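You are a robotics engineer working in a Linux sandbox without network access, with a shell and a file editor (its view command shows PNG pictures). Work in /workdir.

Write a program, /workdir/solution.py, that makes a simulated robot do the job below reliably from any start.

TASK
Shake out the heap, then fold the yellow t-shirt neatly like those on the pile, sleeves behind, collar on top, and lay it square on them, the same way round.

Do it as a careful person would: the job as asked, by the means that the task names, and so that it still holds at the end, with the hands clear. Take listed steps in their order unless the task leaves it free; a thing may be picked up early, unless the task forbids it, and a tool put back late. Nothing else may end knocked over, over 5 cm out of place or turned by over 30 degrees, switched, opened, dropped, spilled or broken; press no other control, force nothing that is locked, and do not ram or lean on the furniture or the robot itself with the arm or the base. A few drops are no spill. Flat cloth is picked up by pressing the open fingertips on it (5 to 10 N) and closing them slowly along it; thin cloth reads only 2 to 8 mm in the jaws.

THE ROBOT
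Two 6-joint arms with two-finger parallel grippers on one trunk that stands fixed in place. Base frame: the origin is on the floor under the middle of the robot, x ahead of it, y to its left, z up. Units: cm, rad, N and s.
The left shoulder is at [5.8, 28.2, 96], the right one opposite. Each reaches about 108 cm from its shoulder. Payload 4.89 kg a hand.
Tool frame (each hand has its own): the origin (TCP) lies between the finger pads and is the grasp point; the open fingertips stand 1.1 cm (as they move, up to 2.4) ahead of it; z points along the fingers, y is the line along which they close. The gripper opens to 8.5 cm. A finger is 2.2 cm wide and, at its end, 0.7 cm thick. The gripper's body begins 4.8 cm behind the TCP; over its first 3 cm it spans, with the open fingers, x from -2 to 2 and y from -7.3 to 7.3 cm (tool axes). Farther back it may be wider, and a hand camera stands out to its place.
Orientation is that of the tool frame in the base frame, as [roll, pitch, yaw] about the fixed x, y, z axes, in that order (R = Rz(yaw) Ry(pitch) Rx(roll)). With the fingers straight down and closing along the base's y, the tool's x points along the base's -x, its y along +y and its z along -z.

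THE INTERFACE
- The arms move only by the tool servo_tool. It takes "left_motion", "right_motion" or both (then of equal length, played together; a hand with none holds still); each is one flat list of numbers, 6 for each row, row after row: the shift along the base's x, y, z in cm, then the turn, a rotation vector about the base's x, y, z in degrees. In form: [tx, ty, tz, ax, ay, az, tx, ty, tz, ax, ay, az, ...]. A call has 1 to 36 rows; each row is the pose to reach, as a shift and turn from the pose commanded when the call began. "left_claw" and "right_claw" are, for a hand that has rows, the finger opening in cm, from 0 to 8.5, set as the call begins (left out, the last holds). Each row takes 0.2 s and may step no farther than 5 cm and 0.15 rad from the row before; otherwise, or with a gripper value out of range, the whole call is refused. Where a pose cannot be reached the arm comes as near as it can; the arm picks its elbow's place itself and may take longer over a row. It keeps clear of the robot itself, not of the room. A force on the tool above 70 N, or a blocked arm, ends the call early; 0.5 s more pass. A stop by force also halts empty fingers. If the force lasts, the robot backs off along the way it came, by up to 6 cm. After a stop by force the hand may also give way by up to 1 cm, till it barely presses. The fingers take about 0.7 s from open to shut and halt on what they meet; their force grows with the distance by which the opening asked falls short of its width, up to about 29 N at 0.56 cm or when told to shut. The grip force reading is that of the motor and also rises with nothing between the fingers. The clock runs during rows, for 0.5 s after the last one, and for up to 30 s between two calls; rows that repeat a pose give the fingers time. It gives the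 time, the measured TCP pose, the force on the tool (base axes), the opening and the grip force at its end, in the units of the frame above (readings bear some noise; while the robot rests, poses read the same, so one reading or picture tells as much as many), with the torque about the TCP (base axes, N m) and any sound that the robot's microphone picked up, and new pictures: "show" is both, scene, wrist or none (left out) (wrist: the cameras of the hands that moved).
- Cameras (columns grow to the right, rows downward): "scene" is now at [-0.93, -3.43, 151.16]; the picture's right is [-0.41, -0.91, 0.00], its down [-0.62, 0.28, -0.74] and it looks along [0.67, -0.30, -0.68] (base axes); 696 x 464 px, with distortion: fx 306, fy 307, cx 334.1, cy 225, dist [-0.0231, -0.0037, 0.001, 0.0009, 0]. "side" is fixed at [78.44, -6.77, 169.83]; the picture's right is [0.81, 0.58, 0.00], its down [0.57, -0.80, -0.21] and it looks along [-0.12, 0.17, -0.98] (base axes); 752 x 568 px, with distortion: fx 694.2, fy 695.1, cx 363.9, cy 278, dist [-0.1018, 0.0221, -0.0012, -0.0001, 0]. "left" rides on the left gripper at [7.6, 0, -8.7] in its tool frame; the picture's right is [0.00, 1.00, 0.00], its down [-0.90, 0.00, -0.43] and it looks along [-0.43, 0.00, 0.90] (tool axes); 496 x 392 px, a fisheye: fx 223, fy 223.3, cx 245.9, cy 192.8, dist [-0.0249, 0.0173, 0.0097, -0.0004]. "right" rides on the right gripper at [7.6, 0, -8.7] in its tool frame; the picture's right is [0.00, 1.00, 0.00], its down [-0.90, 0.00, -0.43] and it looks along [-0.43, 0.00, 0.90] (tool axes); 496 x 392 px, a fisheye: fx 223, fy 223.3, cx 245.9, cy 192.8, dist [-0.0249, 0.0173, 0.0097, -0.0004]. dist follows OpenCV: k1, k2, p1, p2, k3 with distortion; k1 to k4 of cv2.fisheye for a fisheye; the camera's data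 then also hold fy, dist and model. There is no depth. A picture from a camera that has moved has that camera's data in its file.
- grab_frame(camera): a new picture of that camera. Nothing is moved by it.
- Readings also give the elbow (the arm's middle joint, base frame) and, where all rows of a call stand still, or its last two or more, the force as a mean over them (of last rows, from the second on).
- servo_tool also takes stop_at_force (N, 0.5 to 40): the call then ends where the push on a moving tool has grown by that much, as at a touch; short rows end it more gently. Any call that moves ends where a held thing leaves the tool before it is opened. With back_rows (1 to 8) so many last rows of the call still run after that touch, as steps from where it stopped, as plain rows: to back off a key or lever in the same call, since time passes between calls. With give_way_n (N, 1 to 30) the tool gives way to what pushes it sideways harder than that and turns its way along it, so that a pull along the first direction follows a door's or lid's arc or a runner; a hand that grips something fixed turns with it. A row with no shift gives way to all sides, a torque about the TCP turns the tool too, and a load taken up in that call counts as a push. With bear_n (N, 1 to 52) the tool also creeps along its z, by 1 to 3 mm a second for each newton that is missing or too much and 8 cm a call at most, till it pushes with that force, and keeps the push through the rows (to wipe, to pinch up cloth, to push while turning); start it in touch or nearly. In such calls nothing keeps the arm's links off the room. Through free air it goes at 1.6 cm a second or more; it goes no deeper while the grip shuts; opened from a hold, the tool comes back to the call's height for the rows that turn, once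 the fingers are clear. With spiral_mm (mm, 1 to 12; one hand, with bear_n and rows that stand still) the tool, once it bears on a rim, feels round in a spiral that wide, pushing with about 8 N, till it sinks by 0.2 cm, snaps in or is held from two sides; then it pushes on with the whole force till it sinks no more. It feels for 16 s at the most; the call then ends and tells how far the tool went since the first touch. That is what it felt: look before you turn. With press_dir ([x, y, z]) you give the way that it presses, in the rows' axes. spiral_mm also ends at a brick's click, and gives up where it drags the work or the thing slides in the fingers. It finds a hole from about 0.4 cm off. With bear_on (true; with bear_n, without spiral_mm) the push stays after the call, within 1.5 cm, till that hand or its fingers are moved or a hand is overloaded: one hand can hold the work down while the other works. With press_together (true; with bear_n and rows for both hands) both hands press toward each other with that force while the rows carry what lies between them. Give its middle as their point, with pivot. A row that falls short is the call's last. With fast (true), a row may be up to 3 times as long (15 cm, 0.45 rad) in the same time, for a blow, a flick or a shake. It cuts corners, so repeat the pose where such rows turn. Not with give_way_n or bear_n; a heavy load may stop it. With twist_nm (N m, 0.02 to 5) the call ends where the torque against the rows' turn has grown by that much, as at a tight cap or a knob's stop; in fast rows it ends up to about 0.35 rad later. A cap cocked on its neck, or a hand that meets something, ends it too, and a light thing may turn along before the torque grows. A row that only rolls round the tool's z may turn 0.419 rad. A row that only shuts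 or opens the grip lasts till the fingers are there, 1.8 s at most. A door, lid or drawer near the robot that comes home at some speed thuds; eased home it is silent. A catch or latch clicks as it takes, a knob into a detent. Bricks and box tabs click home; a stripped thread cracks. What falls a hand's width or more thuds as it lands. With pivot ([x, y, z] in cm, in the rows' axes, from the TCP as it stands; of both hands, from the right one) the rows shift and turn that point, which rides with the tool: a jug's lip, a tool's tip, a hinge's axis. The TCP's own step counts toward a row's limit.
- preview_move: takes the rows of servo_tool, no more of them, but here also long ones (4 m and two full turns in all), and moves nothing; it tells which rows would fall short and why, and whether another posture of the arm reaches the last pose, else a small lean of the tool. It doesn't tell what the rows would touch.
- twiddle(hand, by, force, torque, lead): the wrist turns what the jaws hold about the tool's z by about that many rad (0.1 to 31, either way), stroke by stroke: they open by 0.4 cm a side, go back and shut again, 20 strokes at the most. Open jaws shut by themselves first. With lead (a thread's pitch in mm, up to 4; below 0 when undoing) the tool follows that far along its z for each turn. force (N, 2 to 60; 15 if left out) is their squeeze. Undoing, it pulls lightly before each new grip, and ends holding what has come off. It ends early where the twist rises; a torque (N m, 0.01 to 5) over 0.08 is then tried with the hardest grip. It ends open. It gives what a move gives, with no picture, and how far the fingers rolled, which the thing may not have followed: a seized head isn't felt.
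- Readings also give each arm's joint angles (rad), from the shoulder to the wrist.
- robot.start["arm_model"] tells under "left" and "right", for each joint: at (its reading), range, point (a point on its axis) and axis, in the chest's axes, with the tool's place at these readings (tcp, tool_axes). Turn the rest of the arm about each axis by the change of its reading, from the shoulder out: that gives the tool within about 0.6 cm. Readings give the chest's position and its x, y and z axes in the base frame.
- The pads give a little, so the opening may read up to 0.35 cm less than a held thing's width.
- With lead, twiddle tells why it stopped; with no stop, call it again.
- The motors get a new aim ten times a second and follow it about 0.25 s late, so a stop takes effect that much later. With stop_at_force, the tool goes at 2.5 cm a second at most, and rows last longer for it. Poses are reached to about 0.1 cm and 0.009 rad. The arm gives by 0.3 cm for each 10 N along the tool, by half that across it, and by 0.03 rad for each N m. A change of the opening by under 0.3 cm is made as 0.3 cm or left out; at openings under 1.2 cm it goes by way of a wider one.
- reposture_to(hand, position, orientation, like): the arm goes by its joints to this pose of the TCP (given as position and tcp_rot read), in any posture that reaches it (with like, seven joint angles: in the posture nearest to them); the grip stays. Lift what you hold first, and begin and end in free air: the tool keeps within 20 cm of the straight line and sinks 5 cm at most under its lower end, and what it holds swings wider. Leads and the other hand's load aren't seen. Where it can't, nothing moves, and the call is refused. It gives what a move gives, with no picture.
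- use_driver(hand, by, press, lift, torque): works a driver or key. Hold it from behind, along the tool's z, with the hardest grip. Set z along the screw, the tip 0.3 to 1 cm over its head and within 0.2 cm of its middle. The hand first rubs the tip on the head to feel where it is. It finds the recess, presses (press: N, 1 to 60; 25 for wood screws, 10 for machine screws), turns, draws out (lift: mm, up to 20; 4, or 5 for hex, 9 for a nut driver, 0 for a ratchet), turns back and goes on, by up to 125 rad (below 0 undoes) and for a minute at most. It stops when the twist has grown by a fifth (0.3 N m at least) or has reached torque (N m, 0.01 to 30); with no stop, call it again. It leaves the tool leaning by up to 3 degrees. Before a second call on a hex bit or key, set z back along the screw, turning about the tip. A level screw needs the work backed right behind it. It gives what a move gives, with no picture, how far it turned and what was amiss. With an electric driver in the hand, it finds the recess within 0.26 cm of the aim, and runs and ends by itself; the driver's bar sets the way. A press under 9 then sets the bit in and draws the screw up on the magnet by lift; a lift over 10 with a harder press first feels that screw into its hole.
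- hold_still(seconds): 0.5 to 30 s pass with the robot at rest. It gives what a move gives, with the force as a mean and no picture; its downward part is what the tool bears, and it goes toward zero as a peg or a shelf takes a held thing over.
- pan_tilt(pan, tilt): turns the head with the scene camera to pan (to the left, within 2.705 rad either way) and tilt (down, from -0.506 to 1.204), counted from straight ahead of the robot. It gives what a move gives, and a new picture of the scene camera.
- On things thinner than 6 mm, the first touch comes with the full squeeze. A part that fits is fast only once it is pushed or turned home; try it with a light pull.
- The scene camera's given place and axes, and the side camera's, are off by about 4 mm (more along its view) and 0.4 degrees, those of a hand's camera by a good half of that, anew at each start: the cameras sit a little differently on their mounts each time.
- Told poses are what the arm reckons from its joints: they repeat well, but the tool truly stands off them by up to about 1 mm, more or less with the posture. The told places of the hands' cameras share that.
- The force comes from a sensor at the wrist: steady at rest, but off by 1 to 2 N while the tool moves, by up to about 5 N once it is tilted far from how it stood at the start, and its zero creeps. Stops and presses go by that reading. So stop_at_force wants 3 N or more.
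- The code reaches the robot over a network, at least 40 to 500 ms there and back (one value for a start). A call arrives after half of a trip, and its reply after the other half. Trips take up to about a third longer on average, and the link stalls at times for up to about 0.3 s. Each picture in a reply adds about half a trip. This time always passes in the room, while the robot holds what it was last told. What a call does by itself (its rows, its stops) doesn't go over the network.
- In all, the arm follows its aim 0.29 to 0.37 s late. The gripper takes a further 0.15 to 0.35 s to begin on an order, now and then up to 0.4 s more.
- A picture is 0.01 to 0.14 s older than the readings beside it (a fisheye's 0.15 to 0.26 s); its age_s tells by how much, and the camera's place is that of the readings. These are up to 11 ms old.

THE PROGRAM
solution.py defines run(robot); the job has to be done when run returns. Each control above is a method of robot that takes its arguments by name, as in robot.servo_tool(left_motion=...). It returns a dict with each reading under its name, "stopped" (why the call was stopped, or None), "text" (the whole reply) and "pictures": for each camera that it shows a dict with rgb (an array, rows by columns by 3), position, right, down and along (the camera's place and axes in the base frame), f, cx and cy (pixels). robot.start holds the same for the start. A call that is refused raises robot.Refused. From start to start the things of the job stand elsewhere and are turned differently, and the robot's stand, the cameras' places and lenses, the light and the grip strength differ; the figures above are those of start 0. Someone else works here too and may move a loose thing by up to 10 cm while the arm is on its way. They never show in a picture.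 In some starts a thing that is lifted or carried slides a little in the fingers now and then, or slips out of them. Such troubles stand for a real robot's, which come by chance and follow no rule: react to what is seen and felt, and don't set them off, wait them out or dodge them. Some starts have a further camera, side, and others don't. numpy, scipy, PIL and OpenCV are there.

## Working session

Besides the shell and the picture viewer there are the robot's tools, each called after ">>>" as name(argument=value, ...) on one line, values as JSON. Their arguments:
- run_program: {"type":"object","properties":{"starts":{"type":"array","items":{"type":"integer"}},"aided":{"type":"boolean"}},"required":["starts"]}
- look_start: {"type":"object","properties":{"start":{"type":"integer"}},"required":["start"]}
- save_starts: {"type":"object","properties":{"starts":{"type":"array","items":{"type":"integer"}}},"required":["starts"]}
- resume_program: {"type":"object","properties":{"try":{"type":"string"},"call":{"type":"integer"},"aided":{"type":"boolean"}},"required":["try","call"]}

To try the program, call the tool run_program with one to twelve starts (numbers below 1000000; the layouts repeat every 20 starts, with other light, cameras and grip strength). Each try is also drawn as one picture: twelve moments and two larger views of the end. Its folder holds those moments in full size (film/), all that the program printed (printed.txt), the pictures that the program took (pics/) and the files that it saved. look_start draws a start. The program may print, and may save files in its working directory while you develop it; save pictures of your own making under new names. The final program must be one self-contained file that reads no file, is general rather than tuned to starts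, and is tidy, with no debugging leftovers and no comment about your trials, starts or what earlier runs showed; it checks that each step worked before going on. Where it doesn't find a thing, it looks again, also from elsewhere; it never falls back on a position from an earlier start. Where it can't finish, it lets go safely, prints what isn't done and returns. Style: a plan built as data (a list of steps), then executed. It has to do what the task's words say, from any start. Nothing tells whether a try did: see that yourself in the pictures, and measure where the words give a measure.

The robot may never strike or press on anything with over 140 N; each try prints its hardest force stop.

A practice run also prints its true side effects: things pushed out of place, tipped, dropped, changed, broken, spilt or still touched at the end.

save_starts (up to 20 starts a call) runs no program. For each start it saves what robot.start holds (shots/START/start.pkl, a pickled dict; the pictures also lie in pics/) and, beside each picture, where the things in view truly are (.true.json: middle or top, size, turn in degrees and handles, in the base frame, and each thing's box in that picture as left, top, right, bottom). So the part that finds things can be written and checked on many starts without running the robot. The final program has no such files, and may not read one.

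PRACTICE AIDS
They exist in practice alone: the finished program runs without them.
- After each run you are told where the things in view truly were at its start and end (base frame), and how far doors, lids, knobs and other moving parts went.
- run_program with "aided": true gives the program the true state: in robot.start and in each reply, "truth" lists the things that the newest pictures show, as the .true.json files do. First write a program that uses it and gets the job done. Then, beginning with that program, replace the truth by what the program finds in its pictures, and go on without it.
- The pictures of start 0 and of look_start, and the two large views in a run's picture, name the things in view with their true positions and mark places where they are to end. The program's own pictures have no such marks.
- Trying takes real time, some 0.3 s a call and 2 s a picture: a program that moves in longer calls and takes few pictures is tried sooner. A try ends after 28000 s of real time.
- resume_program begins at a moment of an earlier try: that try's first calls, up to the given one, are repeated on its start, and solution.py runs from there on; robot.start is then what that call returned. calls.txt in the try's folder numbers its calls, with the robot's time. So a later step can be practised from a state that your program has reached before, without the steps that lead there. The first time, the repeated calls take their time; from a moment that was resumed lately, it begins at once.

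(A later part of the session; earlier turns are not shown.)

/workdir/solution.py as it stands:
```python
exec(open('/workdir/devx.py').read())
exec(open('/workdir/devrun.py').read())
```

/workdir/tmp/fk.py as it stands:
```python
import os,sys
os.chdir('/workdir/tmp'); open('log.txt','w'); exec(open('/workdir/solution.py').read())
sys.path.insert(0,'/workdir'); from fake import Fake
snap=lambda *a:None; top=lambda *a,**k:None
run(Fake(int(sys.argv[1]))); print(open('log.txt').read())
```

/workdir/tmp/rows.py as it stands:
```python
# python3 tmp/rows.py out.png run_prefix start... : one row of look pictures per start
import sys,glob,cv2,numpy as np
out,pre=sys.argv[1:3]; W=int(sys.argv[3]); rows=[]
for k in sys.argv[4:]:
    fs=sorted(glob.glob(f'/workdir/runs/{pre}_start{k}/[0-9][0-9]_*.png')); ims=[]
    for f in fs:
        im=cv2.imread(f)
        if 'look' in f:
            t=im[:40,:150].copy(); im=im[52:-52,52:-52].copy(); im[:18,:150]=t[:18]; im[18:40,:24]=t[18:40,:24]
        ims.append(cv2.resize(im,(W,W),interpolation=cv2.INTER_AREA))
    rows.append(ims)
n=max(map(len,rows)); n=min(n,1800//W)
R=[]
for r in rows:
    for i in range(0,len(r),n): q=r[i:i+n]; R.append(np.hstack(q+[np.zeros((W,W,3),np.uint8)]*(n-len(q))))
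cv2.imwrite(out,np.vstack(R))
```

View /workdir/tmp/dry.png

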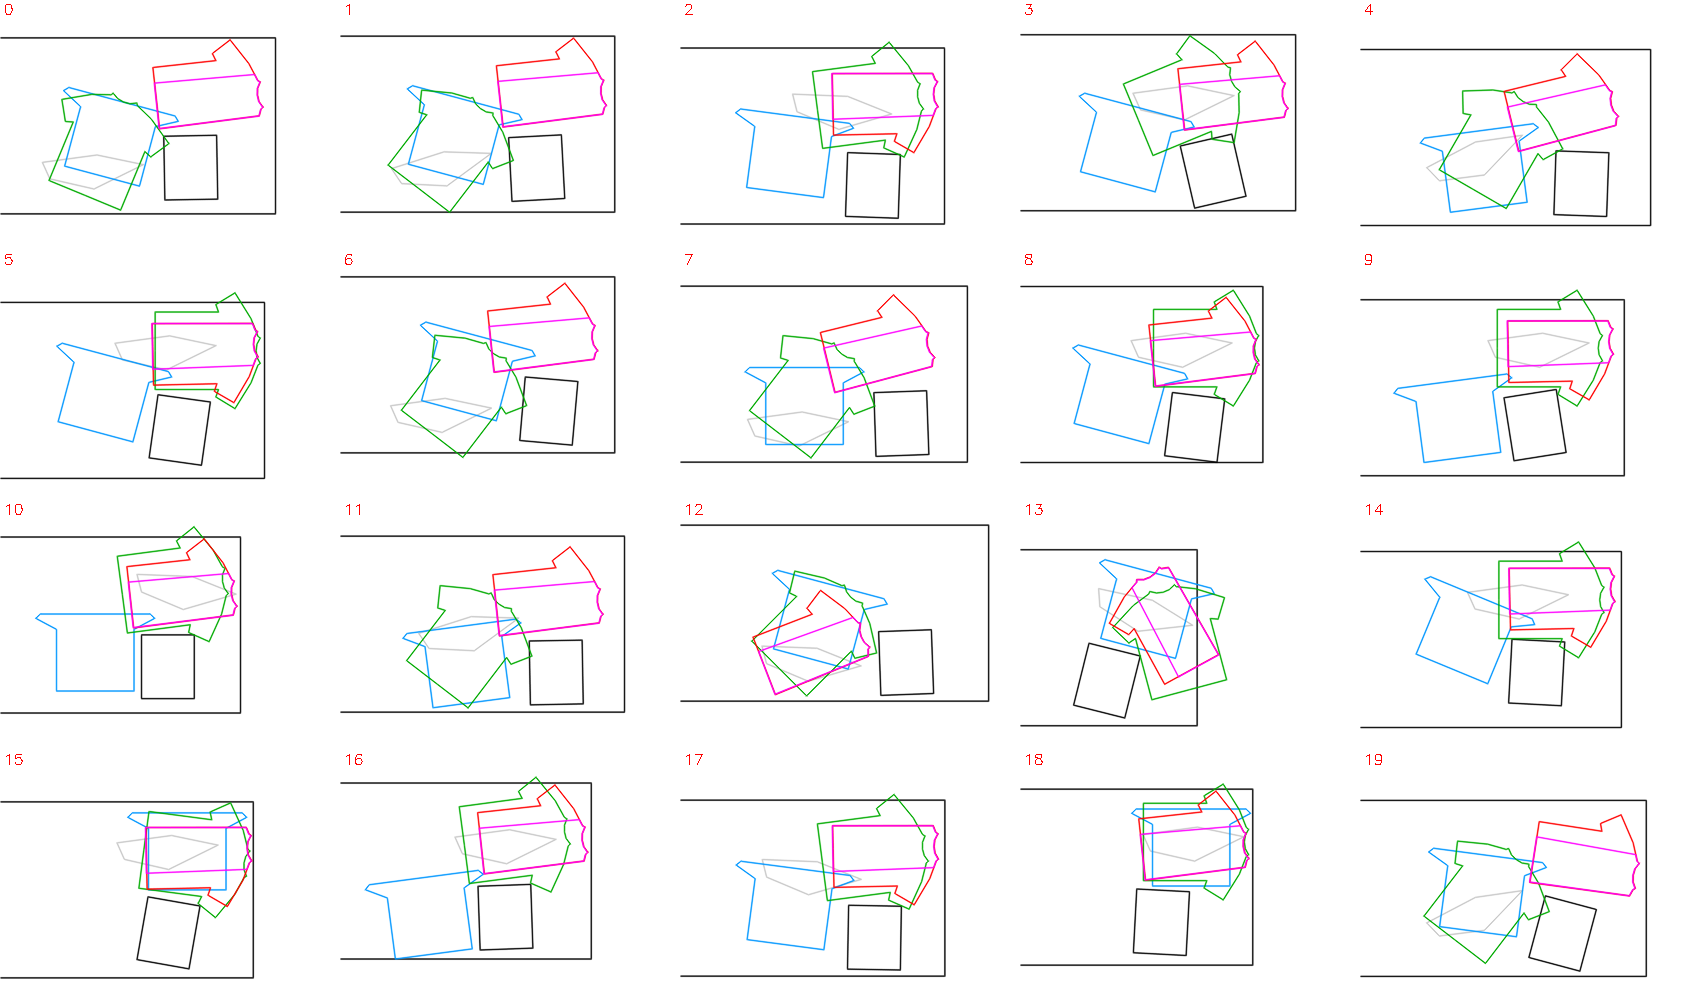

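```bash
cd /workdir; python3 tmp/fk.py 4 2>&1 | tail -5
```

```text
    run(Fake(int(sys.argv[1]))); print(open('log.txt').read())
    ~~~^^^^^^^^^^^^^^^^^^^^^^^^
  File "<string>", line 5, in run
  File "<string>", line 8, in start_no
ValueError: invalid literal for int() with base 10: ''
```

>>> run_program(starts=[400,421,442,463,405,426,449,473,414,436,458,479], aided=true)

```text
start 400: the program ran to its end; ended at 350 s after 109 calls; force stops 0; side effects: none; picture: runs/015_start400/film.png
truly, at the start (base frame, cm): yellow t-shirt middle [81.3, -6.7, 77.5], its own corners (two of the hem, then the upper outer ends) [[81.1, 1.3, 74.2], [83.6, -6.2, 74.2], [71.6, -9.4, 74.1], [87.9, 0.0, 74.3]], the middle of its top edge [77.0, -16.5, 74.2], 18% lying open; folded yellow t-shirt middle [48.5, 13.1, 77.9], turned -88.0 degrees; folded yellow t-shirt middle [49.4, 13.7, 75.8], turned -90.0 degrees; shirt board middle [49.0, 13.4, 74.4], turned -89.0 degrees
truly, at the end (base frame, cm): yellow t-shirt middle [39.9, 66.0, 75.5], its own corners (two of the hem, then the upper outer ends) [[47.5, 68.2, 74.8], [48.5, 38.1, 75.1], [39.2, 73.2, 76.7], [37.6, 68.8, 74.7]], the middle of its top edge [34.0, 84.0, 74.9], 38% lying open
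spread the shirt: the cloth is not in the fingers
CAPPED

start 421: the program ran to its end; ended at 323 s after 100 calls; force stops 0; side effects: none; picture: runs/015_start421/film.png
truly, at the start (base frame, cm): yellow t-shirt middle [77.6, -9.0, 77.5], its own corners (two of the hem, then the upper outer ends) [[77.1, -1.1, 74.2], [79.9, -8.4, 74.2], [68.0, -12.1, 74.1], [84.0, -2.1, 74.3]], the middle of its top edge [73.7, -19.0, 74.2], 18% lying open; folded yellow t-shirt middle [48.2, 10.5, 77.9], turned -86.0 degrees; folded yellow t-shirt middle [49.4, 11.2, 75.8], turned -89.0 degrees; shirt board middle [48.8, 10.8, 74.4], turned -87.0 degrees
truly, at the end (base frame, cm): yellow t-shirt middle [46.9, 10.5, 80.3], its own corners (two of the hem, then the upper outer ends) [[58.0, 20.0, 79.9], [57.1, 0.4, 79.3], [50.1, 10.5, 80.2], [53.1, 9.5, 79.7]], the middle of its top edge [59.4, 9.8, 79.1], 29% lying open; folded yellow t-shirt middle [48.2, 10.5, 77.9], turned -86.0 degrees; folded yellow t-shirt middle [49.4, 11.2, 75.8], turned -89.0 degrees; shirt board middle [48.8, 10.8, 74.4], turned -87.0 degrees
CAPPED

start 442: the program ran to its end; ended at 367 s after 114 calls; force stops 0; side effects: none; picture: runs/015_start442/film.png
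truly, at the start (base frame, cm): yellow t-shirt middle [73.2, -1.3, 77.5], its own corners (two of the hem, then the upper outer ends) [[75.1, 6.5, 74.2], [75.6, -1.4, 74.2], [63.1, -1.3, 74.1], [81.3, 3.4, 74.3]], the middle of its top edge [66.5, -9.6, 74.2], 18% lying open; folded yellow t-shirt middle [40.3, 12.3, 77.9], turned -90.0 degrees; folded yellow t-shirt middle [41.2, 12.5, 75.8], turned -93.0 degrees; shirt board middle [40.9, 12.5, 74.4], turned -92.0 degrees
truly, at the end (base frame, cm): yellow t-shirt middle [78.9, 14.1, 74.5], its own corners (two of the hem, then the upper outer ends) [[59.2, 34.1, 74.2], [93.2, 40.2, 74.5], [98.1, 6.4, 74.1], [63.2, 4.0, 74.6]], the middle of its top edge [81.1, -7.4, 74.2], 88% lying open
CAPPED

start 463: the program ran to its end; ended at 226 s after 76 calls; force stops 0; side effects: none; picture: runs/015_start463/film.png
truly, at the start (base frame, cm): yellow t-shirt middle [78.8, -8.9, 77.5], its own corners (two of the hem, then the upper outer ends) [[79.7, -0.9, 74.2], [81.2, -8.7, 74.2], [68.8, -10.1, 74.1], [86.4, -3.2, 74.3]], the middle of its top edge [73.3, -17.9, 74.2], 18% lying open; folded yellow t-shirt middle [47.0, 11.9, 77.9], turned -76.0 degrees; folded yellow t-shirt middle [48.0, 13.2, 75.8], turned -78.0 degrees; shirt board middle [47.4, 12.3, 74.4], turned -77.0 degrees
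truly, at the end (base frame, cm): yellow t-shirt middle [46.5, 12.5, 80.4], its own corners (two of the hem, then the upper outer ends) [[54.1, 20.0, 79.6], [56.6, 7.4, 80.5], [54.0, 11.6, 79.7], [52.0, 16.5, 79.4]], the middle of its top edge [58.9, 16.9, 78.0], 30% lying open; folded yellow t-shirt middle [47.0, 11.9, 77.9], turned -76.0 degrees; folded yellow t-shirt middle [48.0, 13.2, 75.8], turned -78.0 degrees; shirt board middle [47.4, 12.3, 74.4], turned -77.0 degrees
RESULT True

start 405: the program ran to its end; ended at 239 s after 77 calls; force stops 0; side effects: none; picture: runs/015_start405/film.png
truly, at the start (base frame, cm): yellow t-shirt middle [75.1, 7.2, 77.5], its own corners (two of the hem, then the upper outer ends) [[75.3, 15.2, 74.2], [77.5, 7.6, 74.2], [65.2, 5.2, 74.1], [82.1, 13.5, 74.3]], the middle of its top edge [70.2, -2.3, 74.2], 18% lying open; folded yellow t-shirt middle [42.8, 18.3, 77.9], turned -97.0 degrees; folded yellow t-shirt middle [43.7, 18.0, 75.8], turned -99.0 degrees; shirt board middle [43.4, 18.5, 74.4], turned -98.0 degrees
truly, at the end (base frame, cm): yellow t-shirt middle [41.6, 19.3, 80.1], its own corners (two of the hem, then the upper outer ends) [[52.6, 29.4, 75.7], [50.4, 10.3, 80.4], [45.2, 20.4, 79.7], [45.8, 15.2, 80.8]], the middle of its top edge [54.1, 16.9, 79.1], 29% lying open; folded yellow t-shirt middle [42.8, 18.3, 77.9], turned -97.0 degrees; folded yellow t-shirt middle [43.7, 18.0, 75.8], turned -99.0 degrees; shirt board middle [43.4, 18.5, 74.4], turned -98.0 degrees
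RESULT True

start 426: the program ran to its end; ended at 342 s after 102 calls; force stops 0; side effects: none; picture: runs/015_start426/film.png
truly, at the start (base frame, cm): yellow t-shirt middle [82.2, -8.9, 77.5], its own corners (two of the hem, then the upper outer ends) [[82.2, -1.0, 74.2], [84.6, -8.5, 74.2], [72.4, -11.3, 74.1], [89.1, -2.5, 74.3]], the middle of its top edge [77.6, -18.5, 74.2], 18% lying open; folded yellow t-shirt middle [51.4, 5.1, 77.9], turned -94.0 degrees; folded yellow t-shirt middle [52.3, 5.0, 75.8], turned -96.0 degrees; shirt board middle [52.0, 5.3, 74.4], turned -95.0 degrees
truly, at the end (base frame, cm): yellow t-shirt middle [59.6, 41.5, 74.5], its own corners (two of the hem, then the upper outer ends) [[38.1, 63.3, 74.2], [31.7, 29.7, 74.2], [64.8, 19.5, 74.1], [74.8, 56.2, 74.1]], the middle of its top edge [79.0, 37.7, 74.2], 90% lying open
CAPPED

start 449: the program ran to its end; ended at 358 s after 108 calls; force stops 0; side effects: none; picture: runs/015_start449/film.png
truly, at the start (base frame, cm): yellow t-shirt middle [75.0, -4.1, 77.5], its own corners (two of the hem, then the upper outer ends) [[78.2, 3.2, 74.2], [77.3, -4.6, 74.2], [65.0, -2.2, 74.1], [83.8, -1.0, 74.3]], the middle of its top edge [66.8, -11.0, 74.2], 18% lying open; folded yellow t-shirt middle [45.1, 20.3, 77.9], turned -80.0 degrees; folded yellow t-shirt middle [46.3, 21.5, 75.8], turned -83.0 degrees; shirt board middle [45.6, 20.6, 74.4], turned -81.0 degrees
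truly, at the end (base frame, cm): yellow t-shirt middle [81.1, 10.4, 74.5], its own corners (two of the hem, then the upper outer ends) [[88.5, 36.2, 74.2], [67.7, 35.6, 75.3], [61.3, -0.7, 74.1], [78.6, -1.9, 74.7]], the middle of its top edge [84.9, -11.4, 74.2], 74% lying open
spread the shirt: a move fell short
spread the shirt: a move fell short
CAPPED

start 473: the program ran to its end; ended at 335 s after 104 calls; force stops 0; side effects: none; picture: runs/015_start473/film.png
truly, at the start (base frame, cm): yellow t-shirt middle [72.0, 47.0, 77.5], its own corners (two of the hem, then the upper outer ends) [[74.9, 54.4, 74.2], [74.4, 46.5, 74.2], [62.0, 48.4, 74.1], [80.7, 50.5, 74.3]], the middle of its top edge [64.2, 39.7, 74.2], 18% lying open; folded yellow t-shirt middle [42.5, 60.5, 77.9], turned -103.0 degrees; folded yellow t-shirt middle [43.5, 60.3, 75.8], turned -106.0 degrees; shirt board middle [43.1, 60.7, 74.4], turned -104.0 degrees
truly, at the end (base frame, cm): yellow t-shirt middle [78.2, 39.7, 74.6], its own corners (two of the hem, then the upper outer ends) [[99.0, 57.0, 76.0], [90.7, 27.6, 74.6], [63.9, 20.6, 75.3], [68.6, 65.0, 74.7]], the middle of its top edge [56.5, 40.0, 74.3], 77% lying open
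CAPPED

start 414: the program ran to its end; ended at 352 s after 113 calls; force stops 0; side effects: none; picture: runs/015_start414/film.png
truly, at the start (base frame, cm): yellow t-shirt middle [77.4, 4.4, 77.5], its own corners (two of the hem, then the upper outer ends) [[75.4, 12.1, 74.2], [79.6, 5.4, 74.2], [68.6, -0.5, 74.1], [82.4, 12.4, 74.3]], the middle of its top edge [75.5, -6.1, 74.2], 18% lying open; folded yellow t-shirt middle [46.2, 19.7, 77.9], turned -92.0 degrees; folded yellow t-shirt middle [47.1, 19.8, 75.8], turned -95.0 degrees; shirt board middle [46.8, 19.9, 74.4], turned -93.0 degrees
truly, at the end (base frame, cm): yellow t-shirt middle [79.5, 4.7, 74.5], its own corners (two of the hem, then the upper outer ends) [[90.6, 30.5, 74.2], [67.5, 30.2, 75.1], [59.1, -4.6, 74.9], [74.0, -5.3, 74.1]], the middle of its top edge [81.4, -17.9, 74.2], 72% lying open; folded yellow t-shirt middle [46.2, 19.7, 77.9], turned -92.0 degrees; folded yellow t-shirt middle [47.1, 19.8, 75.8], turned -95.0 degrees; shirt board middle [46.8, 19.9, 74.4], turned -93.0 degrees
CAPPED

start 436: the program ran to its end; ended at 367 s after 117 calls; force stops 0; side effects: none; picture: runs/015_start436/film.png
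truly, at the start (base frame, cm): yellow t-shirt middle [79.7, 6.8, 77.5], its own corners (two of the hem, then the upper outer ends) [[77.0, 14.3, 74.2], [81.8, 8.0, 74.2], [71.3, 1.2, 74.1], [84.0, 15.2, 74.3]], the middle of its top edge [78.7, -3.9, 74.2], 18% lying open; folded yellow t-shirt middle [48.7, 24.7, 77.9], turned -87.0 degrees; folded yellow t-shirt middle [49.6, 25.3, 75.8], turned -90.0 degrees; shirt board middle [49.2, 25.0, 74.4], turned -88.0 degrees
truly, at the end (base frame, cm): yellow t-shirt middle [82.8, 16.6, 74.5], its own corners (two of the hem, then the upper outer ends) [[99.0, 38.4, 74.2], [67.2, 39.9, 74.4], [63.9, 8.1, 74.8], [100.3, 6.4, 74.3]], the middle of its top edge [82.2, -4.9, 74.2], 87% lying open
CAPPED

start 458: the program ran to its end; ended at 379 s after 123 calls; force stops 0; side effects: none; picture: runs/015_start458/film.png
truly, at the start (base frame, cm): yellow t-shirt middle [78.5, 21.9, 77.5], its own corners (two of the hem, then the upper outer ends) [[80.5, 29.6, 74.2], [80.9, 21.7, 74.2], [68.4, 22.1, 74.1], [86.7, 26.5, 74.3]], the middle of its top edge [71.7, 13.7, 74.2], 18% lying open; folded yellow t-shirt middle [46.4, 35.6, 77.9], turned -92.0 degrees; folded yellow t-shirt middle [47.3, 35.8, 75.8], turned -95.0 degrees; shirt board middle [46.9, 35.9, 74.4], turned -93.0 degrees
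truly, at the end (base frame, cm): yellow t-shirt middle [43.5, 36.4, 80.3], its own corners (two of the hem, then the upper outer ends) [[53.3, 42.4, 80.0], [52.7, 28.7, 80.0], [47.0, 37.8, 79.6], [51.0, 34.3, 79.7]], the middle of its top edge [56.4, 34.6, 79.1], 29% lying open; folded yellow t-shirt middle [45.6, 35.8, 77.9], turned -99.0 degrees; folded yellow t-shirt middle [46.8, 35.0, 75.8], turned -101.0 degrees; shirt board middle [46.9, 35.9, 74.4], turned -93.0 degrees
RESULT True

start 479: the program ran to its end; ended at 319 s after 102 calls; force stops 0; side effects: none; picture: runs/015_start479/film.png
truly, at the start (base frame, cm): yellow t-shirt middle [73.0, -7.3, 77.5], its own corners (two of the hem, then the upper outer ends) [[71.4, 0.5, 74.2], [75.3, -6.4, 74.2], [63.9, -11.6, 74.1], [78.4, 0.4, 74.3]], the middle of its top edge [70.5, -17.6, 74.2], 18% lying open; folded yellow t-shirt middle [41.2, 8.0, 77.9], turned -104.0 degrees; folded yellow t-shirt middle [42.2, 7.8, 75.8], turned -106.0 degrees; shirt board middle [41.8, 8.1, 74.4], turned -105.0 degrees
truly, at the end (base frame, cm): yellow t-shirt middle [40.0, 8.2, 80.3], its own corners (two of the hem, then the upper outer ends) [[52.1, 13.1, 79.8], [45.3, -5.5, 78.0], [43.3, 7.0, 80.0], [44.5, 4.4, 80.2]], the middle of its top edge [52.7, 4.9, 79.1], 30% lying open; folded yellow t-shirt middle [41.2, 8.0, 77.9], turned -104.0 degrees; folded yellow t-shirt middle [42.2, 7.8, 75.8], turned -106.0 degrees; shirt board middle [41.8, 8.1, 74.4], turned -105.0 degrees
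RESULT True
```

```bash
cd /workdir; for k in 400 421 442 463 405 426 449 473 414 436 458 479; do echo "== $k $(grep -E '^(STEP|RECOVER)' runs/015_start$k/log.txt | awk '{printf "%s", ($1=="STEP")?$2:"!"}')"; grep -E '^(PILE|LIES|RECOVER)' runs/015_start$k/log.txt; done; python3 tmp/rows.py tmp/a.png 015 150 400 421 442 463 405 426; python3 tmp/rows.py tmp/b.png 015 150 449 473 414 436 458 479
```

```text
== 400 ABCDBB!BBA
RECOVER the cloth is not in the fingers
== 421 ABBBCDEF
PILE -0.6 low [-10.5 -11.6] high [ 9.5 10.5] fill 0.98 mark [-1.  -7.2] board [48.7 10.5] 2.8 [23.6 28.4] top 78.8 73.8
PILE 1.2 low [-11.5 -13.8] high [11.8 11.8] fill 0.9 mark [-1.5 -6.7] board [48.7 10.5] 2.8 [23.6 28.4] top 78.8 73.8
LIES False
== 442 ABBBBBABC
== 463 ABCDEF
PILE -0.6 low [ -9.2 -11.3] high [10.4 10.5] fill 0.97 mark [-0.1 -7. ] board [47.3 12.6] 13.4 [23.5 28.3] top 79.6 73.8
PILE 1.2 low [-10.2 -12.2] high [11.3 12.6] fill 0.96 mark [-1.2 -4.9] board [47.3 12.6] 13.4 [23.5 28.3] top 79.6 73.8
LIES True
== 405 ABCDEF
PILE -0.6 low [-10.  -11.4] high [10.3 11.1] fill 0.97 mark [-0.5 -6.9] board [43.  18.4] -7.9 [23.6 28.6] top 78.8 73.8
PILE 1.2 low [-11.  -12.8] high [10.1 12.2] fill 0.97 mark [-1.  -8.9] board [43.  18.4] -7.9 [23.6 28.6] top 78.8 73.8
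LIES True
== 426 ABBBCCCB
== 449 ABBB!B!BCD
RECOVER a move fell short
RECOVER a move fell short
== 473 ABBBCCCB
== 414 ABCCDEEDED
== 436 ABBCCCBCC
== 458 ABCBBDEDEF
PILE -0.6 low [ -9.6 -13. ] high [10.8 10.1] fill 0.92 mark [-1.  -8.1] board [46.7 35.8] -3.7 [23.6 28.5] top 79.2 73.8
PILE 1.2 low [-11.3 -14.8] high [10.4 10. ] fill 0.94 mark [  0.3 -10.6] board [46.7 35.8] -3.7 [23.6 28.5] top 79.2 73.8
LIES True
== 479 ABBBCDEF
PILE -0.6 low [ -9.2 -11.3] high [10.6 10.8] fill 0.97 mark [ 0.1 -7. ] board [41.4  8.2] -15.3 [23.2 28.3] top 79.6 73.8
PILE 1.2 low [-10.4 -13.1] high [12.3 11.9] fill 0.92 mark [-0.3 -8.9] board [41.4  8.2] -15.3 [23.2 28.3] top 79.6 73.8
LIES True
```

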